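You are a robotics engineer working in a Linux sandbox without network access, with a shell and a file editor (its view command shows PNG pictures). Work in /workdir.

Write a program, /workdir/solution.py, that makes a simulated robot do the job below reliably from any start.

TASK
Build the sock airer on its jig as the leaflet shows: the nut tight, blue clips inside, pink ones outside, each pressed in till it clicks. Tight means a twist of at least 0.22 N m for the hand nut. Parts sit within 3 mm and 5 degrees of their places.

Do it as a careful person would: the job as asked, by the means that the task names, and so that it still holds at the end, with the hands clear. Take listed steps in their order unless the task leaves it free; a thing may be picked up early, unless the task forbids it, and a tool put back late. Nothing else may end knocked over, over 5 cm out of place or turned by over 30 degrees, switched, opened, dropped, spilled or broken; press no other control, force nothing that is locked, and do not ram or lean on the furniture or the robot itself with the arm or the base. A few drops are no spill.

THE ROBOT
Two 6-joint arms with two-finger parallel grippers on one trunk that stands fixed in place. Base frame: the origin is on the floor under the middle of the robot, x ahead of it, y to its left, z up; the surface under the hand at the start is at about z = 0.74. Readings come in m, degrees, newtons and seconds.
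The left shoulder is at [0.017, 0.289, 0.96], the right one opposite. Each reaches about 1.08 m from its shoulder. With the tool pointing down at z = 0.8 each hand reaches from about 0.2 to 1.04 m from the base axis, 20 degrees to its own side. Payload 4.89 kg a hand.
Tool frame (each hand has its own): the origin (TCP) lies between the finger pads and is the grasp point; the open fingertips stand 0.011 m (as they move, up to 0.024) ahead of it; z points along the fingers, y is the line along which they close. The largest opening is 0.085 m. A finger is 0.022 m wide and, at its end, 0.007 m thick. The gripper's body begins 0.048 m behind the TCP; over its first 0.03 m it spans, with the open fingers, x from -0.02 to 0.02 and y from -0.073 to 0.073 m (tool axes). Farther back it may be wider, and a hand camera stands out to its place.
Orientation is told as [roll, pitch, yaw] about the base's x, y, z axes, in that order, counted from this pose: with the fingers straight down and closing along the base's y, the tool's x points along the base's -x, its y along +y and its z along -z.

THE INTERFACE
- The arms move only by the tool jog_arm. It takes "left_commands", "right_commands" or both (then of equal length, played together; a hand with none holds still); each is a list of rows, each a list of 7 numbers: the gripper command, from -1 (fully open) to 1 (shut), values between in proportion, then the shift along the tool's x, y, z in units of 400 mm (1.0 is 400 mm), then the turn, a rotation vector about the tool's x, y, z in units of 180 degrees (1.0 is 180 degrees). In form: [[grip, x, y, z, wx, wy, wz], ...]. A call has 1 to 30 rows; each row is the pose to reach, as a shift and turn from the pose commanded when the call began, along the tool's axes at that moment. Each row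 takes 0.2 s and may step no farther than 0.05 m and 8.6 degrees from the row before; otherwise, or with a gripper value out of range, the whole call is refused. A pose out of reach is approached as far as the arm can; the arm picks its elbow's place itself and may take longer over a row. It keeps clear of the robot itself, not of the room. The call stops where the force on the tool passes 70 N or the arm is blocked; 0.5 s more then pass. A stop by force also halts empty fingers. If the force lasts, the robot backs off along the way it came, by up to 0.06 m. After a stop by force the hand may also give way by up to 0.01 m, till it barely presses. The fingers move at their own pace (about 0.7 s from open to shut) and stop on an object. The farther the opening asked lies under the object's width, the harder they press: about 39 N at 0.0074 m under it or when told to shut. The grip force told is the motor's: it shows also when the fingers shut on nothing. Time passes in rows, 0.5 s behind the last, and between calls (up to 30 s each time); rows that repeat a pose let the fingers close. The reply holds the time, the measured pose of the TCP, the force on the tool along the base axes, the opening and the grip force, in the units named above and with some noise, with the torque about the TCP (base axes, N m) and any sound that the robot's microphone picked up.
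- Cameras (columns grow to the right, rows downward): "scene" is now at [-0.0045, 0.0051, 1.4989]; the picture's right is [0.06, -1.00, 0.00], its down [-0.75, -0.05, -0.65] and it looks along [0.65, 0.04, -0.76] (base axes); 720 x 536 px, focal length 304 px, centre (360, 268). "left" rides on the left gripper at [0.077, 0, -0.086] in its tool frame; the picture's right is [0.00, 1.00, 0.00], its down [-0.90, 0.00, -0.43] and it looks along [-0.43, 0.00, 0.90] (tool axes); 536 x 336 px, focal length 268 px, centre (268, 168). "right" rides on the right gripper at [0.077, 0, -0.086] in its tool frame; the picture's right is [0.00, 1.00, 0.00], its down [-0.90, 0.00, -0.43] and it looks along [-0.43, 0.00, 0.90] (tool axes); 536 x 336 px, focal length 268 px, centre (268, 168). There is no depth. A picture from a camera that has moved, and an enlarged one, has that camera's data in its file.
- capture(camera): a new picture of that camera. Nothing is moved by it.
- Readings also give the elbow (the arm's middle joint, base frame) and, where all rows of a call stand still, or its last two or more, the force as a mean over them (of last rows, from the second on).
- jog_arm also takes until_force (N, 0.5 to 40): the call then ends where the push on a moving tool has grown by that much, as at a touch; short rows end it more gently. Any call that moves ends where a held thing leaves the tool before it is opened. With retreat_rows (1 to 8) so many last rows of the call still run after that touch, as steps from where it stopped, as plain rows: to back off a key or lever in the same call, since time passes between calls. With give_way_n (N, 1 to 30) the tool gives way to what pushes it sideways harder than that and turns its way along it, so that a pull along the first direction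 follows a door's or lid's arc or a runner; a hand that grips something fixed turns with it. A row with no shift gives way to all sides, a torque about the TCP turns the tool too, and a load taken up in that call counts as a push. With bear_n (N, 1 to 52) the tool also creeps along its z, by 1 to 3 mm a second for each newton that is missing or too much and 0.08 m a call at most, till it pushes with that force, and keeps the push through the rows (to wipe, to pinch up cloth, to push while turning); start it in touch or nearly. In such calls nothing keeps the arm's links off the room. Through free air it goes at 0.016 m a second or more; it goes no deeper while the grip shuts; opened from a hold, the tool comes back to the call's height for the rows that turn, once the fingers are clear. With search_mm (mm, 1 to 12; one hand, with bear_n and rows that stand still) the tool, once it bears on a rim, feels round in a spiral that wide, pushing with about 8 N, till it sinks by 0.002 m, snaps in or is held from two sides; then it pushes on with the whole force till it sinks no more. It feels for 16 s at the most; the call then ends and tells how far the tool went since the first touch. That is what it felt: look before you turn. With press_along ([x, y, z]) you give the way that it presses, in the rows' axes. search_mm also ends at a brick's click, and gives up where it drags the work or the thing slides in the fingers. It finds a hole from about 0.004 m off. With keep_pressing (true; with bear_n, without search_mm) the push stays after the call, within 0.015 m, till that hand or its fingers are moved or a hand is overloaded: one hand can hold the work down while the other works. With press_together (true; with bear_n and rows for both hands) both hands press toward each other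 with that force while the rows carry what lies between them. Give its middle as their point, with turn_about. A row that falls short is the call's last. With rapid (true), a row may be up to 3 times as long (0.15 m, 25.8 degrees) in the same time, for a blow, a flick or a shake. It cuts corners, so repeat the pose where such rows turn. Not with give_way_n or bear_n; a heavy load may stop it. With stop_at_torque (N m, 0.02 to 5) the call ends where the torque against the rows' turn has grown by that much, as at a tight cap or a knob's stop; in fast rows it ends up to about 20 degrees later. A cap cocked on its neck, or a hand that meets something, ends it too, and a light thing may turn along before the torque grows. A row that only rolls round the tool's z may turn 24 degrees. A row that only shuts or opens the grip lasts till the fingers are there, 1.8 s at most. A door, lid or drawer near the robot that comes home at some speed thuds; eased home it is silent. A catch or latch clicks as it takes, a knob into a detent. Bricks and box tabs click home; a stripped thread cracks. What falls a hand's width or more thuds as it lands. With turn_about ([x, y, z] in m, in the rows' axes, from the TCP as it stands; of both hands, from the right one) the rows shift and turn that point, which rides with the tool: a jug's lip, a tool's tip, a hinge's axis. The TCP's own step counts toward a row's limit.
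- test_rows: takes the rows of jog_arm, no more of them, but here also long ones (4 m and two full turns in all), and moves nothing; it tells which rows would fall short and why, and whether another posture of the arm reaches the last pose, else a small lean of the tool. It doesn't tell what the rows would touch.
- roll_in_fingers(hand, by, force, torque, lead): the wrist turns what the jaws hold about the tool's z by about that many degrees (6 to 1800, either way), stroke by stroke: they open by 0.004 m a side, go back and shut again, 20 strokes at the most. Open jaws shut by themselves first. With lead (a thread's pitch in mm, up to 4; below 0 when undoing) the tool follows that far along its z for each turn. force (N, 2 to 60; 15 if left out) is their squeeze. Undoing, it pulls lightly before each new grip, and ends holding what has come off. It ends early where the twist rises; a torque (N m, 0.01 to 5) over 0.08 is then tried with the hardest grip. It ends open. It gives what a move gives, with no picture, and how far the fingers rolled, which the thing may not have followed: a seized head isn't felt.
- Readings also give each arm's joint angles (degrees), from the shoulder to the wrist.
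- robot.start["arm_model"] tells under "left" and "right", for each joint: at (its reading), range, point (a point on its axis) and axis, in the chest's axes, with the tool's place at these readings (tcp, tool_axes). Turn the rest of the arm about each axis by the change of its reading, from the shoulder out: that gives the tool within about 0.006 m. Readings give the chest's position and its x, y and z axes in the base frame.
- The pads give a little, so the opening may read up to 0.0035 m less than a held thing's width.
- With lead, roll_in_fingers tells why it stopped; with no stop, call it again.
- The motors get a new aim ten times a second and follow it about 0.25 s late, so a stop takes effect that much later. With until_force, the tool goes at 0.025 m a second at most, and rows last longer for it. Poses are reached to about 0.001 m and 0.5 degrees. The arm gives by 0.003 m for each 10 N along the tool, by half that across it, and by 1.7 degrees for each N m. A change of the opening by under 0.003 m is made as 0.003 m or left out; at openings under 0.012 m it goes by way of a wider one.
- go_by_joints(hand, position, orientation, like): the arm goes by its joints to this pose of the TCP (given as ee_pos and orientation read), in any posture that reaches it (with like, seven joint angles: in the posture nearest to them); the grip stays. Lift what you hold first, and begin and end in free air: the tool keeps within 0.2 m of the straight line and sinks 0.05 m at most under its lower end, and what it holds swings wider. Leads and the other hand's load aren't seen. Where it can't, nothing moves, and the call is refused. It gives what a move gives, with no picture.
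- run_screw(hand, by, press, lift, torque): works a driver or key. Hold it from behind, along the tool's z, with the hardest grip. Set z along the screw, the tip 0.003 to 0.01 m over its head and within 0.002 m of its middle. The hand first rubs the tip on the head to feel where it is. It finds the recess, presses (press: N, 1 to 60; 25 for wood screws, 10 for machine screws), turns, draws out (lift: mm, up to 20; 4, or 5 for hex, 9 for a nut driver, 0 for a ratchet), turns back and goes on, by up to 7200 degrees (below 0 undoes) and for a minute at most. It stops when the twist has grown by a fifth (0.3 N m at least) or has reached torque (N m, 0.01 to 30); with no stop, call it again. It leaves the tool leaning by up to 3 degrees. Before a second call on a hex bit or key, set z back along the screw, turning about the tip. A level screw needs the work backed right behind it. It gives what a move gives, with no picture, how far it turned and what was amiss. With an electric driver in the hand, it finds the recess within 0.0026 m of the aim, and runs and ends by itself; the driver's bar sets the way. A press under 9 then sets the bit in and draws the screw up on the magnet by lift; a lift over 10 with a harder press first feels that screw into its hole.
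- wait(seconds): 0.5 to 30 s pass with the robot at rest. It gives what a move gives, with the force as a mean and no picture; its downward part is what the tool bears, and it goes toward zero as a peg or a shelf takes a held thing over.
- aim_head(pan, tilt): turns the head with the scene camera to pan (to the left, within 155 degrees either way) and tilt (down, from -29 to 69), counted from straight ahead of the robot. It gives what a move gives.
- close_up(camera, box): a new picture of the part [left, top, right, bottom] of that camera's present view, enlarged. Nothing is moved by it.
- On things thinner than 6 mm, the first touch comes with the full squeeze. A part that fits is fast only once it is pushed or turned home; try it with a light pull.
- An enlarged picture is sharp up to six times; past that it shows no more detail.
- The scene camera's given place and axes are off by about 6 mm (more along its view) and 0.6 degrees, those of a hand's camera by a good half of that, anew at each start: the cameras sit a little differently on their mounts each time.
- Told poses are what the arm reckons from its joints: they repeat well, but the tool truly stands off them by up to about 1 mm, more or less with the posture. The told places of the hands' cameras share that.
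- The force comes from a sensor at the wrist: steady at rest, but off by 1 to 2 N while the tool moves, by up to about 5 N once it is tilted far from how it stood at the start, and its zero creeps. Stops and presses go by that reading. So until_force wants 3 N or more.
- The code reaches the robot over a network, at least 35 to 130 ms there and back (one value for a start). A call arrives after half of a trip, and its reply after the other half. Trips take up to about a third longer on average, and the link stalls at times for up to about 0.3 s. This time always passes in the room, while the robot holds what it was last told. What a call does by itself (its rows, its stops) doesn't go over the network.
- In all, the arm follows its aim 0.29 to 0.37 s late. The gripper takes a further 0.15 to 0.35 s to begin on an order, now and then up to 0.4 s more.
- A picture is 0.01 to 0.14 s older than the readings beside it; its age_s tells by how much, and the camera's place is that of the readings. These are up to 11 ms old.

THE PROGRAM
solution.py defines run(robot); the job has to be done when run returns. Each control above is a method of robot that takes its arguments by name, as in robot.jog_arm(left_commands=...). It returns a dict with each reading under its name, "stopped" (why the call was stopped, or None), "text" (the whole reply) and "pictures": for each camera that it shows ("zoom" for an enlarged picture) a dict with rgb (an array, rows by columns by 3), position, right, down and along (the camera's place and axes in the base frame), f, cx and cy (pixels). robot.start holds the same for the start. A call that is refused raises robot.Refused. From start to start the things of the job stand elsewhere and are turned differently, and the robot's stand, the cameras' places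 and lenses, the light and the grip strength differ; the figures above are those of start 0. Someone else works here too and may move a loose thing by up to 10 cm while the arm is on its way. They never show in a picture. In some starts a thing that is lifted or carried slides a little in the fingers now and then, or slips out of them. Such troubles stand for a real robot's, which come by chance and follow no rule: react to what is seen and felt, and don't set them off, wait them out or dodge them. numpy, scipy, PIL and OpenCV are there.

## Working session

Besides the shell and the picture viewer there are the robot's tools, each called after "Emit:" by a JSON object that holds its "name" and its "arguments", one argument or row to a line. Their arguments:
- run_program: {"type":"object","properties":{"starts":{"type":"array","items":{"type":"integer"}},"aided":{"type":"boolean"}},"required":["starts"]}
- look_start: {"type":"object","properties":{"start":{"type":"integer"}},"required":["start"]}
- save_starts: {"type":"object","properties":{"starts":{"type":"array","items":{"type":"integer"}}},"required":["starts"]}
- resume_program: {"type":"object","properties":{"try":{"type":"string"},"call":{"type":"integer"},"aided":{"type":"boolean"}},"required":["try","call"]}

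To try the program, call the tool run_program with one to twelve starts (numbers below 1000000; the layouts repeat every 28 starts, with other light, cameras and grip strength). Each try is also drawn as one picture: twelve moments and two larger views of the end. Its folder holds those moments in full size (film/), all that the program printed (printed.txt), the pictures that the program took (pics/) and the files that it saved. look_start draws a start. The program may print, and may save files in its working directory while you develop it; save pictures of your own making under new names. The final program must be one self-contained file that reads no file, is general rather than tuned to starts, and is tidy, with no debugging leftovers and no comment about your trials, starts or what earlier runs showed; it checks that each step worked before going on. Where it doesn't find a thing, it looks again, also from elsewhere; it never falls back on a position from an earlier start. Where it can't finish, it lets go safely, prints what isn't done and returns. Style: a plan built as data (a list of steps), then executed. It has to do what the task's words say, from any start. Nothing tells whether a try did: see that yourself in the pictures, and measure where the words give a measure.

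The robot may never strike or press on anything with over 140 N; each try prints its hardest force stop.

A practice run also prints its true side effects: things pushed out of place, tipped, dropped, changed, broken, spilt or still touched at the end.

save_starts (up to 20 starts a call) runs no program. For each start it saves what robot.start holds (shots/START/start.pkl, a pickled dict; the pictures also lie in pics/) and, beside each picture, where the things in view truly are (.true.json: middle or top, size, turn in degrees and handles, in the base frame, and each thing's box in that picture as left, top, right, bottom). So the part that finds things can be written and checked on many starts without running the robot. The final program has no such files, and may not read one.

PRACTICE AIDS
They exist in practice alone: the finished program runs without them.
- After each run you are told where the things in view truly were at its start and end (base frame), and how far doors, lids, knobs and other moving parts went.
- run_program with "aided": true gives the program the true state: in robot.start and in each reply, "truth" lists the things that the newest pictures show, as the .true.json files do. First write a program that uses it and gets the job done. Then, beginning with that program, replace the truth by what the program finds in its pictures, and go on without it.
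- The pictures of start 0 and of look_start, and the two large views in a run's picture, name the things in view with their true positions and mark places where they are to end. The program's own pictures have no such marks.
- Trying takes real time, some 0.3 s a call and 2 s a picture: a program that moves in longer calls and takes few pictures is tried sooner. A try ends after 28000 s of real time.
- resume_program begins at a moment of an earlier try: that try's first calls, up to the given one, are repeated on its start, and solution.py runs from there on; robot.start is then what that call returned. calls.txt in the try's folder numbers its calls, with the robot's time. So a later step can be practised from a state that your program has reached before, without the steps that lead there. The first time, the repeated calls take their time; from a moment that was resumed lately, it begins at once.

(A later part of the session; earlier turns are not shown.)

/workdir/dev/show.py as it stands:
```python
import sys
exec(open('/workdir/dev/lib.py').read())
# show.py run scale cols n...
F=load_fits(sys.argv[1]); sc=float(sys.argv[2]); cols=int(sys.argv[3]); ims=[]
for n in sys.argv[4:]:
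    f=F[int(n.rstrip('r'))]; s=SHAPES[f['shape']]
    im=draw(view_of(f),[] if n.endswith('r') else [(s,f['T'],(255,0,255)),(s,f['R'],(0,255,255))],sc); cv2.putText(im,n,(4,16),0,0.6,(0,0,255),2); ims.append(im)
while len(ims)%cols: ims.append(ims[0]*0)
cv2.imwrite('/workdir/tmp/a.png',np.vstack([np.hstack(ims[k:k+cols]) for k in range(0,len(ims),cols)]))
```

Emit:
{"name": "resume_program", "arguments": {
  "try": "016_start19",
  "call": 184,
  "aided": true
}}

```text
start 19: the program ran to its end; ended at 578 s after 88 calls; force stops 0; side effects: sa blue5 is still touched; picture: runs/017_start19/film.png
truly, at the start (base frame, m): airer arm middle [0.551, 0.167, 0.747], turned 11.0 degrees; airer arm middle [0.407, 0.237, 0.747], turned -134.0 degrees; airer arm middle [0.544, 0.29, 0.747], turned 20.0 degrees; airer arm middle [0.724, 0.283, 0.747], turned -19.0 degrees; airer arm middle [0.564, 0.42, 0.747], turned -12.0 degrees; airer arm middle [0.612, 0.546, 0.747], turned -5.0 degrees; sock clip middle [0.523, -0.323, 0.778], turned -30.0 degrees; sock clip middle [0.479, -0.296, 0.778], turned -30.0 degrees; sock clip middle [0.457, -0.23, 0.778], turned -30.0 degrees; sock clip middle [0.547, -0.283, 0.778], turned -30.0 degrees; sock clip middle [0.504, -0.151, 0.778], turned -30.0 degrees; sock clip middle [0.48, -0.191, 0.778], turned -30.0 degrees; sock clip middle [0.549, -0.177, 0.778], turned -30.0 degrees; sock clip middle [0.502, -0.257, 0.778], turned -30.0 degrees; sock clip middle [0.57, -0.243, 0.778], turned -30.0 degrees; sock clip middle [0.525, -0.217, 0.778], turned -30.0 degrees
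truly, at the end (base frame, m): airer arm middle [0.627, -0.082, 0.825], turned -88.0 degrees; airer arm middle [0.625, 0.081, 0.825], turned 91.0 degrees; airer arm middle [0.695, 0.041, 0.825], turned 31.0 degrees; airer arm middle [0.696, -0.04, 0.825], turned -29.0 degrees; airer arm middle [0.555, 0.038, 0.825], turned 152.0 degrees; airer arm middle [0.556, -0.042, 0.825], turned -149.0 degrees; sock clip middle [0.523, -0.323, 0.778], turned -30.0 degrees; sock clip middle [0.479, -0.296, 0.778], turned -30.0 degrees; sock clip middle [0.457, -0.23, 0.778], turned -30.0 degrees; sock clip middle [0.547, -0.283, 0.778], turned -30.0 degrees; sock clip middle [0.696, -0.041, 0.861], turned -29.0 degrees; sock clip middle [0.48, -0.191, 0.778], turned -30.0 degrees; sock clip middle [0.549, -0.177, 0.778], turned -30.0 degrees; sock clip middle [0.502, -0.257, 0.778], turned -30.0 degrees; sock clip middle [0.57, -0.243, 0.778], turned -30.0 degrees; sock clip middle [0.525, -0.217, 0.778], turned -30.0 degrees
```

```bash
cd /workdir && L=runs/017_start19/log.txt; cat $L | cut -c1-260
```

```text
    t338.6 l 12 {'until_force': 4} [0.6245, -0.0014, 0.8694] [-0.3, -0.4, 60.5] F [1.3, 0.7, 0.6] w 0.0338 36.1 stopped in row 7 (left hand): touch
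NUT [-0.1 0.1 7.8 | -0.32 -0.20 90.06]
    CALL roll_in_fingers {'hand': 'left', 'by': 1800, 'lead': 1.25, 'torque': 0.3} fingers rolled: 1140.0 | strokes: 7 [0.6244, -0.0, 0.8676] [0.3, -0.4, -179.3] [1.4, -0.1, -0.4] [0.0, 0.19, -0.01] 0.0508
    CALL roll_in_fingers {'hand': 'left', 'by': 1800, 'lead': 1.25, 'torque': 0.3} fingers rolled: 900.0 | strokes: 6 [0.6244, -0.0001, 0.8663] [0.4, -0.4, -179.3] [1.0, 0.3, 0.4] [-0.05, 0.15, 0.0] 0.0508
    CALL roll_in_fingers {'hand': 'left', 'by': 1800, 'lead': 1.25, 'torque': 0.3} fingers rolled: 136.0 | strokes: 3 | stopped: the twist at the wrist rose to the torque asked for [0.6247, -0.0012, 0.8657] [-0.1, -0.8, -102.3] [1.5, -0.1, 0.7] [0.01, 0.22, -0
    t498.9 l 3  [0.6244, -0.0011, 0.9063] [-0.1, -0.8, -102.3] F [1.1, -0.3, -0.4] w 0.05 0.1 
  fit 1 nut yellow [624.8 -0.6 853.6 | -0.01 0.06 -29.56] seen 0.82 of 128 f 707
NUT [-0.1 0.5 0.2 | -0.07 -0.04 0.00]
CHECKPOINT 191 tight
    t501.0 l 6  [0.6242, -0.0012, 1.0793] [0.0, 0.1, -102.3] F [1.0, 0.2, 0.0] w 0.05 0.0 
    t502.6 l 2  [0.6243, -0.0013, 1.0791] [0.0, 0.1, -102.3] F [1.3, 0.2, 0.0] w 0.0853 0.2 
  fit 2 arm green [696.2 -38.7 830.5 | 0.03 0.42 -28.12] seen 0.83 of 171 f 1248
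ARM 0 [-0.3 2.5 1.2 | -0.03 0.32 1.44]
  fit 3 arm green [693.6 42.5 830.1 | -0.02 0.29 32.41] seen 0.93 of 174 f 817
ARM 1 [0.5 2.6 0.7 | -0.14 0.30 1.97]
  fit 4 arm green [623.1 80.8 830.3 | 0.01 0.62 91.80] seen 0.98 of 54 f 830
ARM 2 [0.9 1.0 0.7 | -0.04 0.72 1.36]
  fit 5 arm green [553.0 37.1 829.3 | -0.09 -0.12 153.17] seen 0.76 of 174 f 1122
ARM 3 [0.2 2.1 -0.3 | -0.03 -0.03 2.73]
  fit 6 arm green [556.0 -42.9 830.1 | -0.00 0.16 -147.45] seen 0.89 of 150 f 1037
ARM 4 [-0.6 1.3 0.7 | 0.11 0.15 2.10]
  fit 7 arm green [628.1 -81.2 830.3 | -0.03 0.27 -86.68] seen 1.00 of 88 f 856
ARM 5 [-0.9 2.8 1.1 | 0.02 0.16 2.88]
    t505.2 l 2  [0.6243, -0.0013, 1.0791] [0.0, 0.1, -102.3] F [1.2, 0.5, -0.3] w 0.0367 0.0 
    t509.7 l 19  [0.734, 0.0622, 0.8647] [0.0, -0.1, 30.1] F [0.4, 0.1, 0.8] w 0.0367 0.0 
    t510.5 l 1  [0.7324, 0.0633, 0.8457] [0.3, 0.4, 30.5] F [0.8, 0.1, 0.5] w 0.0367 0.1 
    t511.3 l 1  [0.7357, 0.0589, 0.8446] [0.1, -0.1, 30.5] F [0.8, 0.4, 0.1] w 0.0367 0.1 
    t512.2 l 1  [0.7356, 0.058, 0.8448] [0.0, -0.1, 30.5] F [0.8, 0.2, 0.2] w 0.0367 0.1 
    t513.0 l 1  [0.7368, 0.057, 0.8448] [0.1, -0.1, 30.5] F [0.7, 0.3, 0.6] w 0.0367 0.3 
    t513.8 l 1  [0.7368, 0.0569, 0.8448] [0.0, -0.1, 30.5] F [0.7, 0.6, 0.0] w 0.0367 0.1 
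    t514.7 l 1  [0.738, 0.0546, 0.8452] [0.3, 0.3, 30.0] F [0.8, 0.3, 0.3] w 0.0367 0.0 
    t515.5 l 1  [0.7378, 0.0547, 0.8449] [0.0, -0.1, 30.5] F [0.5, 0.6, -0.2] w 0.0367 0.0 
    t516.4 l 1  [0.734, 0.0623, 0.8446] [0.0, -0.1, 30.5] F [1.1, -0.5, 0.6] w 0.0367 0.0 
    t517.4 l 2  [0.733, 0.0624, 0.8749] [0.0, -0.1, 30.5] F [0.9, 0.1, 0.1] w 0.0367 0.1 
    t520.7 l 13  [0.6242, 0.1253, 0.8661] [0.2, -0.3, 90.5] F [0.6, -0.3, 0.7] w 0.0367 0.2 
    t521.7 l 2  [0.6232, 0.1242, 0.8456] [0.2, -0.3, 90.5] F [0.6, 0.0, 1.1] w 0.0367 0.1 
    t522.5 l 1  [0.6273, 0.1252, 0.8442] [0.2, 0.2, 90.4] F [0.5, 0.0, 1.0] w 0.0367 0.0 
    t523.4 l 1  [0.6297, 0.1256, 0.8453] [-0.3, -0.3, 90.4] F [0.5, 0.2, 0.4] w 0.0367 0.0 
    t524.2 l 1  [0.6298, 0.1242, 0.8453] [0.2, -0.2, 90.4] F [0.3, 0.4, 0.7] w 0.0367 0.1 
    t525.0 l 1  [0.6317, 0.1252, 0.8453] [0.2, 0.3, 90.4] F [-0.1, -0.2, 0.4] w 0.0367 0.0 
    t525.9 l 1  [0.6318, 0.1244, 0.8454] [0.2, -0.3, 90.4] F [0.6, 0.3, 0.3] w 0.0367 0.0 
    t526.7 l 1  [0.6336, 0.1256, 0.8444] [-0.3, -0.3, 90.4] F [0.7, 0.0, 0.3] w 0.0367 0.1 
    t527.5 l 1  [0.6247, 0.1243, 0.8455] [0.2, 0.3, 90.4] F [1.4, -0.1, 0.3] w 0.0367 0.0 
    t528.6 l 2  [0.6234, 0.1246, 0.875] [0.2, -0.3, 90.4] F [1.2, 0.3, 0.4] w 0.0367 0.1 
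    t531.0 l 8  [0.6247, -0.0009, 1.0806] [-0.3, -0.3, 80.6] F [0.8, 0.6, 0.2] w 0.0367 0.1 
    t533.0 l 2  [0.6248, -0.0008, 1.0806] [-0.3, -0.2, 80.6] F [0.9, 0.9, 0.0] w 0.0853 0.1 
  fit 8 arm green [695.6 -41.5 830.7 | 0.13 0.38 -28.99] seen 0.93 of 175 f 1130
ARM 0 [0.6 -0.2 1.4 | 0.06 0.28 0.57]
  fit 9 arm green [694.6 39.9 830.1 | -0.02 0.23 31.32] seen 0.94 of 171 f 1052
ARM 1 [0.1 -0.1 0.7 | -0.14 0.24 0.88]
  fit 10 arm green [624.8 79.4 830.6 | -0.00 0.54 90.64] seen 1.00 of 87 f 860
ARM 2 [-0.5 -0.7 1.0 | -0.06 0.65 0.20]
  fit 11 arm green [554.0 37.6 829.2 | -0.10 -0.09 152.15] seen 0.77 of 171 f 1255
ARM 3 [-0.5 1.2 -0.4 | -0.04 0.00 1.71]
  fit 12 arm green [555.4 -42.8 829.9 | 0.03 0.18 -148.60] seen 0.93 of 174 f 829
ARM 4 [-0.1 0.8 0.5 | 0.14 0.17 0.96]
  fit 13 arm green [626.9 -82.6 830.2 | -0.03 0.27 -87.65] seen 0.96 of 54 f 840
ARM 5 [0.5 1.5 1.0 | 0.02 0.16 1.90]
CHECKPOINT 228 straight
CHOOSE_ROUTE -> cost 3 left blue clip at [504.9 -150.7 809.6 | 0.01 0.00 149.45] tool [504.9 -150.7 813.1 | -0.01 -0.00 -30.55] hold [-0.0 0.0 3.5 | 0.00 -0.00 180.00] rolls 11 -3 spare 0.191 0.115
    t535.2 l 2  [0.6248, -0.0008, 1.0806] [-0.3, -0.2, 80.6] F [0.7, 0.8, 0.1] w 0.0238 0.1 
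    t539.1 l 16  [0.5045, -0.1517, 0.8486] [-0.4, 0.1, -30.6] F [1.3, 0.5, 0.7] w 0.0238 0.1 
  fit 14 clip blue [504.0 -152.0 807.5 | 0.01 0.08 149.63] seen 1.00 of 124 f 1110
  fit 15 clip blue [504.3 -152.1 807.0 | 0.02 0.13 149.80] seen 1.00 of 124 f 1110
    settle x2 [0.5041, -0.1527, 0.8461] [0.4, -0.1, -30.1] key err [-0.11 -0.44  0.62] ang 0.43
    t544.0 l 12 {'until_force': 5} [0.5049, -0.1517, 0.8101] [0.4, 0.0, -30.1] F [1.1, 0.0, 1.1] w 0.0238 0.0 
    t545.4 l 2  [0.5049, -0.1518, 0.8101] [0.4, 0.0, -30.1] F [1.1, 0.1, 1.1] w 0.0119 36.6 
    t546.6 l 3 {'until_force': 15} [0.505, -0.1519, 0.8248] [0.4, 0.0, -30.1] F [1.1, 0.2, 0.0] w 0.0119 36.6 
PICK -> [0.3 0.0 3.1 | 0.00 -0.00 180.00] key [ 0.32  0.   66.12]
    t550.5 l 16  [0.6926, -0.0408, 0.9126] [0.3, 0.0, -29.2] F [1.1, 0.4, 0.6] w 0.0119 37.0 
  fit 16 clip blue [689.9 -39.5 908.6 | -0.32 4.90 150.88] seen 0.69 of 124 f 469
MEASURE_HOLD -> [3.0 -0.2 4.0 | 0.02 4.90 179.89] key [-2.35 -0.19 66.78]
  fit 17 arm green [695.1 -40.8 830.7 | 0.13 0.38 -29.11] seen 1.00 of 55 f 469
    settle x2 [0.6957, -0.0412, 0.8998] [0.3, 5.5, -29.2] key err [-0.22  0.23  0.38] ang 0.30
  fit 18 clip blue [692.7 -39.7 895.8 | -0.23 -0.48 150.99] seen 0.56 of 124 f 478
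MEASURE_HOLD -> [2.9 -0.2 4.3 | -0.09 5.02 179.78] key [-2.6  -0.25 67.07]
  fit 19 arm green [695.3 -40.7 830.7 | 0.13 0.38 -29.13] seen 0.81 of 42 f 478
    settle x0 [0.6957, -0.0412, 0.8998] [0.3, 5.5, -29.2] key err [-0.28 -0.09  0.04] ang 0.19
LINE_UP -> in seat frame [0.2 0.3 10.0 | -0.11 -0.10 0.13] key err [ 0.26  0.19 10.03]
CHECKPOINT 241 over hole
PRESS 8.8 [ 1.2 -0.1  0.6] [-0.03, 0.17, 0.01] [] ['stopped', 'text', 't', 'truth', 'pictures']
PRESS 8.0 [1.2 0.1 0.7] [-0.05, 0.16, 0.01] [] 
PRESS 6.9 [1.1 0.2 0.7] [-0.05, 0.15, 0.01] [] 
PRESS 5.7 [1.2 0.3 0.6] [-0.07, 0.16, 0.02] [] 
PRESS 4.7 [1.6 0.2 0.7] [-0.06, 0.22, 0.02] [] 
PRESS 4.8 [1.1 0.4 0.8] [-0.09, 0.14, 0.02] [] 
PRESS 3.0 [1.7 0.3 0.7] [-0.07, 0.24, 0.02] [] 
PRESS 2.9 [ 1.4 -0.2  3.3] [0.01, 0.22, 0.01] [] 
PRESS 2.9 [1.1 0.4 5.5] [-0.05, 0.21, 0.02] [] 
PRESS 2.9 [0.9 0.7 7.4] [-0.04, 0.28, 0.02] [] 
PRESS 2.9 [0.8 1.  9.5] [-0.05, 0.33, 0.02] [] 
PRESS 2.9 [ 0.3  0.8 11.3] [0.03, 0.32, 0.02] [] 
PRESS 2.9 [ 0.6 -0.8 13. ] [-0.04, 0.38, 0.01] [] 
PRESS 2.8 [-0.2  1.  15.5] [0.03, 0.39, 0.01] [] 
PRESS 2.8 [-0.3 -0.3 16.5] [-0.01, 0.37, 0.01] [] 
PRESS 2.8 [-0.7  1.1 19.1] [0.09, 0.45, 0.01] [] 
PRESS 2.8 [-0.6  0.1 20.6] [0.0, 0.47, 0.02] [] 
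PRESS 2.8 [-0.7 -0.3 20.7] [0.03, 0.42, 0.02] [] 
PRESS 2.8 [-0.9 -0.1 22.4] [0.0, 0.48, 0.02] [] 
PRESS 2.7 [ 0.3  0.9 26. ] [-0.06, 0.41, 0.01] [] 
PRESS 2.7 [ 0.5  0.5 26. ] [-0.03, 0.41, 0.01] [] 
PRESS 2.7 [ 0.4  0.6 29.5] [-0.04, 0.48, 0.01] [] 
PRESS 2.8 [ 0.2  0.7 31.4] [-0.02, 0.5, 0.01] [] 
PRESS 2.7 [ 0.4  0.6 33.3] [-0.02, 0.47, 0.02] [] 
PRESS 2.7 [ 0.7 -0.1 33. ] [0.03, 0.45, 0.01] [] 
PRESS 2.2 [ 1.8 -0.5 34.1] [0.03, 0.49, 0.02] [] 
PRESS 1.9 [ 3.2 -0.4 35.8] [0.01, 0.44, 0.01] [] 
PRESS 1.5 [ 4.  -0.8 37.2] [-0.01, 0.38, 0.0] [] 
PRESS 1.3 [ 3.9 -1.3 37. ] [-0.01, 0.36, 0.01] [] 
PRESS 0.9 [ 4.8 -1.9 37.8] [-0.04, 0.32, 0.02] [] 
  fit 20 clip blue [696.6 -42.4 886.9 | -0.34 -1.09 151.03] seen 0.69 of 124 f 876
MEASURE_HOLD -> [2.9 -0.3 4.0 | 0.23 3.41 179.77] key [-0.83 -0.03 66.88]
REAL 229 s, cpu 2 s
```

```bash
cd /workdir && python dev/show.py 017_start19 1.5 2 15 15r 16 20
```

```text
(no output)
```

View /workdir/tmp/a.png

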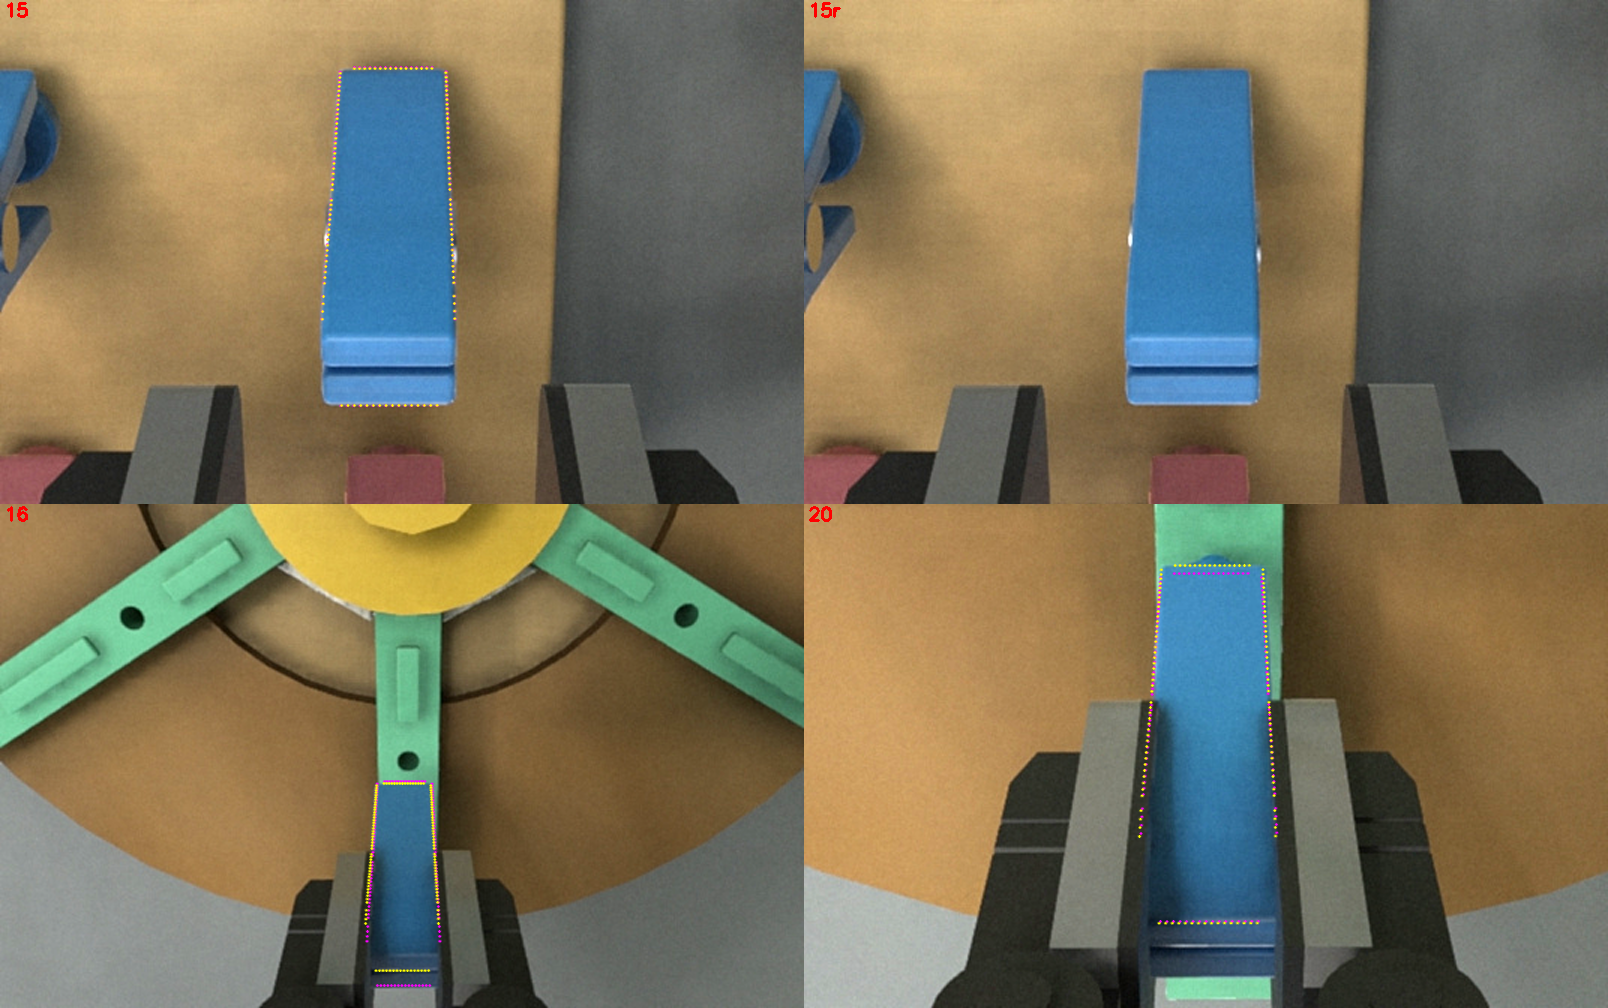

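View /workdir/runs/017_start19/film.png

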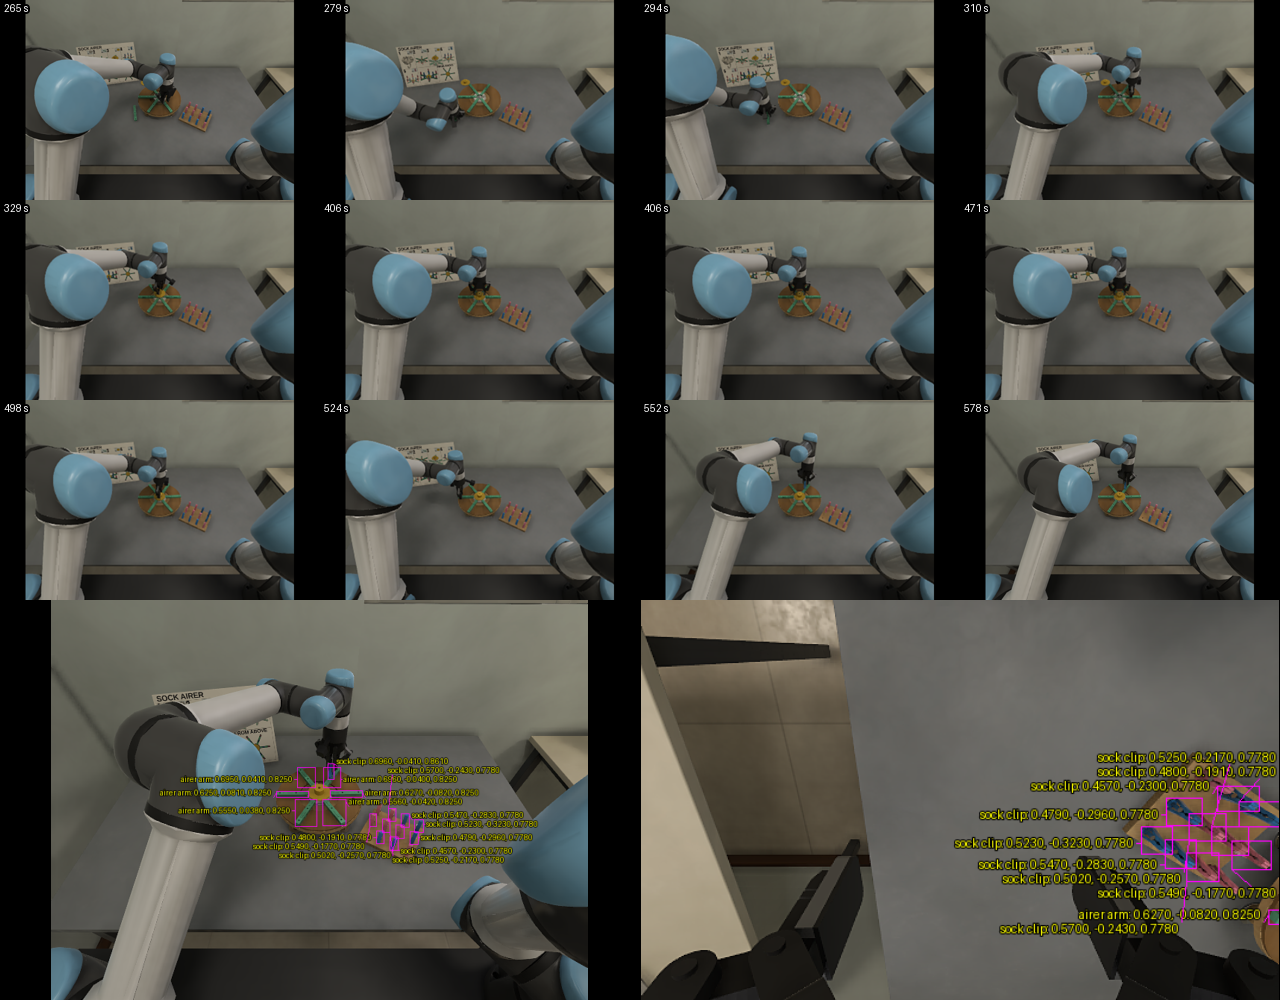

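```bash
cd /workdir && wc -l src/*.py dev/*.py && cat src/10_geometry.py
```

```text
  246 src/10_geometry.py
  233 src/20_vision.py
  182 src/30_hand.py
  210 src/40_bench.py
  102 src/50_parts.py
  195 src/60_handling.py
   22 src/70_steps.py
   45 dev/base0.py
   75 dev/core0.py
  110 dev/debug.py
    8 dev/ed.py
   19 dev/lay.py
   30 dev/lib.py
   14 dev/mont.py
   12 dev/mount.py
   43 dev/plan_test.py
    9 dev/show.py
   24 dev/try1.py
   46 dev/try2.py
   54 dev/vis0.py
 1679 total
"""Builds the sock airer on its jig: six arms, the hand nut, six blue and six pink clips.

Each hand camera is calibrated on the hub. Parts are found by colour and measured by fitting
their edges: where they lie, in the fingers, and once more where they were put.
Poses are 4 x 4 matrices, lengths are in metres and angles in degrees.
"""
import copy
import itertools
from collections import namedtuple

import cv2
import numpy as np
from scipy.optimize import least_squares
from scipy.spatial.transform import Rotation

MM = 0.001
UP = np.array([0.0, 0.0, 1.0])


class Trouble(Exception):
    """Something did not go as planned; the step may be tried again."""


class NoWay(Trouble):
    """A hand cannot get to a place; nothing has moved."""


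# ---------------------------------------------------------------- poses

def pose(position=(0, 0, 0), axes=np.eye(3)):
    T = np.eye(4)
    T[:3, :3], T[:3, 3] = axes, position
    return T


def turn(axes, degrees):
    return pose(axes=Rotation.from_euler(axes, degrees, degrees=True).as_matrix())


def shift(x=0.0, y=0.0, z=0.0):
    return pose((x, y, z))


def raised(T, height):
    return shift(z=height) @ T


def inv(T):
    return pose(-T[:3, :3].T @ T[:3, 3], T[:3, :3].T)


def apply(T, points):
    return np.asarray(points) @ T[:3, :3].T + T[:3, 3]


def nudge(v):
    """The pose for three shifts and a rotation vector."""
    return pose(v[:3], cv2.Rodrigues(np.radians(np.asarray(v[3:6], float)))[0])


def twist(T):
    """The inverse of nudge."""
    return np.r_[T[:3, 3], Rotation.from_matrix(T[:3, :3]).as_rotvec(degrees=True)]


def apart(A, B):
    """The distance and the angle between two poses."""
    cosine = (np.trace(A[:3, :3].T @ B[:3, :3]) - 1) / 2
    return np.linalg.norm(A[:3, 3] - B[:3, 3]), np.degrees(np.arccos(np.clip(cosine, -1, 1)))


def unit(v):
    return v / np.maximum(np.linalg.norm(v, axis=-1, keepdims=True), 1e-12)


def tilt_of(T):
    return np.degrees(np.arccos(np.clip(T[2, 2], -1, 1)))


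def bearing(v):
    return np.degrees(np.arctan2(v[1], v[0]))


def levelled(T):
    return pose(T[:3, 3]) @ turn("z", bearing(T[:3, 0]))


# ---------------------------------------------------------------- shapes

def polygon(radius, sides, x=0.0):
    angles = np.arange(sides) * 2 * np.pi / sides
    return np.c_[x + radius * np.cos(angles), radius * np.sin(angles)]


def rectangle(x0, x1, y0, y1):
    return np.array([(x0, y0), (x1, y0), (x1, y1), (x0, y1)], float)


def prism(outline, low, high, frame=np.eye(4)):
    """The planes of a convex solid, sides first. The outline runs anticlockwise, in mm."""
    corners = np.asarray(outline) * MM
    out = unit(np.roll(corners, -1, 0) - corners)[:, ::-1] * (1, -1)
    sides = np.c_[out, np.zeros(len(out)), -(out * corners).sum(1)]
    return np.vstack([sides, (0, 0, 1, -high * MM), (0, 0, -1, low * MM)]) @ inv(frame)


def edge(a, b, face, wall, depth, spacing, frame=np.eye(4)):
    """Samples of a straight edge given in mm: point, direction, both normals, the wall's depth.

    An edge is used where it is an outline, or where its wall shows some pixels wide.
    """
    a, b = np.array(a, float), np.array(b, float)
    count = max(1, int(np.linalg.norm(b - a) / spacing))
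    points = apply(frame, np.linspace(a, b, count + 2)[1:-1] * MM)
    vectors = unit(np.array([b - a, face, wall], float)) @ frame[:3, :3].T
    return np.c_[points, np.tile(np.r_[vectors.ravel(), depth * MM], (count, 1))]


def rim(outline, z, depth, spacing, frame=np.eye(4)):
    """The edges round a face that looks up; a hole's outline runs clockwise."""
    return np.vstack([edge((*a, z), (*b, z), UP, (b[1] - a[1], a[0] - b[0], 0), depth, spacing, frame)
                      for a, b in zip(outline, np.roll(outline, -1, 0))])


def hidden(points, eye, solids, inset=0.0):
    """Which points a solid hides from the eye."""
    result = np.zeros(len(points), bool)
    for planes in solids:
        start = points @ planes[:, :3].T + planes[:, 3] + inset
        rate = (eye - points) @ planes[:, :3].T + 1e-15
        crossing = -start / rate
        enter = np.where(rate < 0, crossing, 0).max(1).clip(0)
        result |= enter < np.where(rate > 0, crossing, 1).min(1).clip(None, 1)
    return result


def clearance(balls, solids):
    """The least gap between balls (centre, radius) and solids."""
    least = np.inf
    middle = balls[:, :3].mean(0)
    size = (np.linalg.norm(balls[:, :3] - middle, axis=1) + balls[:, 3]).max()
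    for planes in solids:
        if (planes[:, :3] @ middle + planes[:, 3]).max() - size > least:
            continue
        outside = balls[:, :3] @ planes[:, :3].T + planes[:, 3]
        side, cap = outside[:, :-2].max(1), outside[:, -2:].max(1)
        gap = np.where((side > 0) & (cap > 0), np.hypot(side, cap), np.maximum(side, cap))
        least = min(least, (gap - balls[:, 3]).min())
    return least


def balls_at(T, balls):
    return np.c_[apply(T, balls[:, :3]), balls[:, 3]]


class Shape:
    """A rigid thing: edges to look for, solids that hide and obstruct, and balls that fill it."""

    def __init__(self, name, edges, solids, balls=(), key=(0, 0, 0), width=0, depth=0, grips=(0,), lean=0,
                 symmetry=360):
        self.name, self.edges, self.solids = name, np.vstack(edges), solids
        self.points = self.edges[::3, :3]
        self.balls = np.array(balls, float).reshape(-1, 4) * MM
        self.key = np.array(key) * MM       # the point that has to meet its seat
        self.width = width * MM             # between the fingers, along its y
        self.depth = depth * MM             # how far down the fingertips may reach
        self.grips = np.array(grips) * MM   # where along its x it may be taken, the best first
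        self.lean = lean                    # how far the tool may lean while it is built in
        self.symmetry = symmetry            # the least turn that leaves it the same

    def solids_at(self, T, margin=0.0):
        back = inv(T)
        return [planes @ back - (0, 0, 0, margin) for planes in self.solids]


DEEP = 1e6
OVER = turn("x", 180)

# The jig with the hub. Origin: on the hub's axis, at the level where the arms lie; x through a pin.
JIG_HEIGHT, PIN_RADIUS, PIN_HEIGHT, STUD_HEIGHT = 78 * MM, 26 * MM, 11 * MM, 26.3 * MM
WEDGE = np.array([(22.22, -2.32), (40.35, -13.13), (40.35, 13.13), (22.22, 2.32)])
SLOTS = [turn("z", 60 * k) for k in range(6)]
JIG = Shape(
    "jig",
    [rim(WEDGE, 9, DEEP, 2.5, slot @ turn("z", 30)) for slot in SLOTS]
    + [rim(polygon(3.07, 10, 26), 10.25, DEEP, 9, slot) for slot in SLOTS]
    + [rim(polygon(68.05, 80)[::-1], 0, 6, 9)],
    [prism(WEDGE, 0, 9, slot @ turn("z", 30)) for slot in SLOTS]
    + [prism(polygon(4.5, 8), 0, 26.3), prism(polygon(145, 24), -6, 0), prism(polygon(155, 24), -78, -6)])

# An arm. Origin: the middle of its ribbed face; x from the pin's hole toward the outer end.
ARM_HEIGHT = 12 * MM
PIN_HOLE, CLIP_HOLES = -55 * MM, {"blue": -3 * MM, "pink": 51 * MM}
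ARM_FACES = (np.eye(4), shift(z=-ARM_HEIGHT) @ OVER)
ARM = Shape(
    "arm",
    [rim(rectangle(-63, 63, -8, 8), 0, 12, 2.5, face) for face in ARM_FACES]
    + [rim(polygon(radius, 20, x)[::-1], 0, DEEP, 9, face)
       for face in ARM_FACES for x, radius in ((-55, 3.47), (-3, 2.92), (51, 2.92))],
    [prism(rectangle(-63, 63, -8, 8), -12, 0),
     prism(rectangle(-35, -15, -3, 3), 0, 2.5), prism(rectangle(9, 39, -3, 3), 0, 2.5)],
    [(x, y, -6, 6.5) for x in range(-57, 58, 19) for y in (-3, 3)],
    key=(-55, 0, -12), width=16, depth=10, grips=(-8, 8, -22, 24, 40, -40, 56, -56), lean=30)

# The hand nut, taken as round. Origin: the middle of the knob's top.
NUT_HEIGHT, NUT_PITCH = 24 * MM, 1.25
NUT = Shape(
    "nut",
    [rim(polygon(16.75, 48), 0, 20, 9), rim(polygon(4.24, 30)[::-1], 0, DEEP, 9),
     rim(polygon(38.1, 60), -20, 4, 9), rim(polygon(38.1, 60), 24, 4, 9, OVER)],
    [prism(polygon(16.9, 16), -20, 0), prism(polygon(38.1, 20), -24, -20)],
    [(x, y, -22, 3) for x, y in polygon(36, 16)] + [(0, 0, -11, 13)],
    key=(0, 0, -24), width=33.5, depth=17.5, symmetry=30)

# A clip. Origin: the middle of its jaws' end; the stud points along -z, y is across its flat sides.
CLIP_HEIGHT, CLIP_STUD = 55 * MM, 8 * MM
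CLIP_SIDES = [turn("z", yaw) @ turn("x", 90) for yaw in (0, 180)]
CLIP_JAWS = np.array([(6.7, -22), (5.6, -4.5), (4.2, 0), (-4.2, 0), (-5.6, -4.5), (-6.7, -22)])
CLIP_LEGS = np.array([(10.6, -47), (6.7, -22), (-6.7, -22), (-10.6, -47)])


def clip_edges(side):
    profile = [(10.6, -47), (6.7, -22), (5.6, -4.5), (4.2, 0)]
    long = [edge((*a, z), (*b, z), (0, 0, z), (b[1] - a[1], a[0] - b[0], 0), 0, 1.0, side)
            for a, b in zip(profile, profile[1:]) for z in (-6, 6)]
    return np.vstack(long + [edge((10.6, -47, -5), (10.6, -47, 5), (25, 3.9, 0), (0, -1, 0), 0, 0.6, side),
                             edge((4.2, 0, -5), (4.2, 0, 5), (0, 1, 0), (4.5, 1.4, 0), 0, 0.6, side)])


CLIP = Shape(
    "clip",
    [clip_edges(side) for side in CLIP_SIDES],
    [prism(CLIP_JAWS, -6, 6, CLIP_SIDES[0]), prism(CLIP_LEGS, -6, 6, CLIP_SIDES[0]),
     prism(polygon(6.5, 12), -55, -51), prism(polygon(2.5, 8), -63, -47)],
    [(0, 0, -7, 8), (0, 0, -23, 9), (0, 0, -41, 12), (0, 0, -53, 7), (0, 0, -60, 3)],
    key=(0, 0, -63), width=12, depth=21, lean=36, symmetry=180)

# The board in which the clips stand. Origin: the middle of its top.
BOARD_HEIGHT = 15 * MM
BOARD = Shape("board", [rim(rectangle(-72, 72, -90, 90), 0, 15, 4)], [prism(rectangle(-72, 72, -90, 90), -15, 0)])
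BOARD_HOLES = np.array([(x, y, 0) for x in (-52, 0, 52) for y in (-69, -23, 23, 69)]) * MM

# The leaflet on its stand, with a margin. Origin: the middle of its lower edge; it leans toward x.
LEAFLET = prism([(-20, 0), (250, 0), (170, 285), (140, 285)], -235, 235, turn("x", 90))
```

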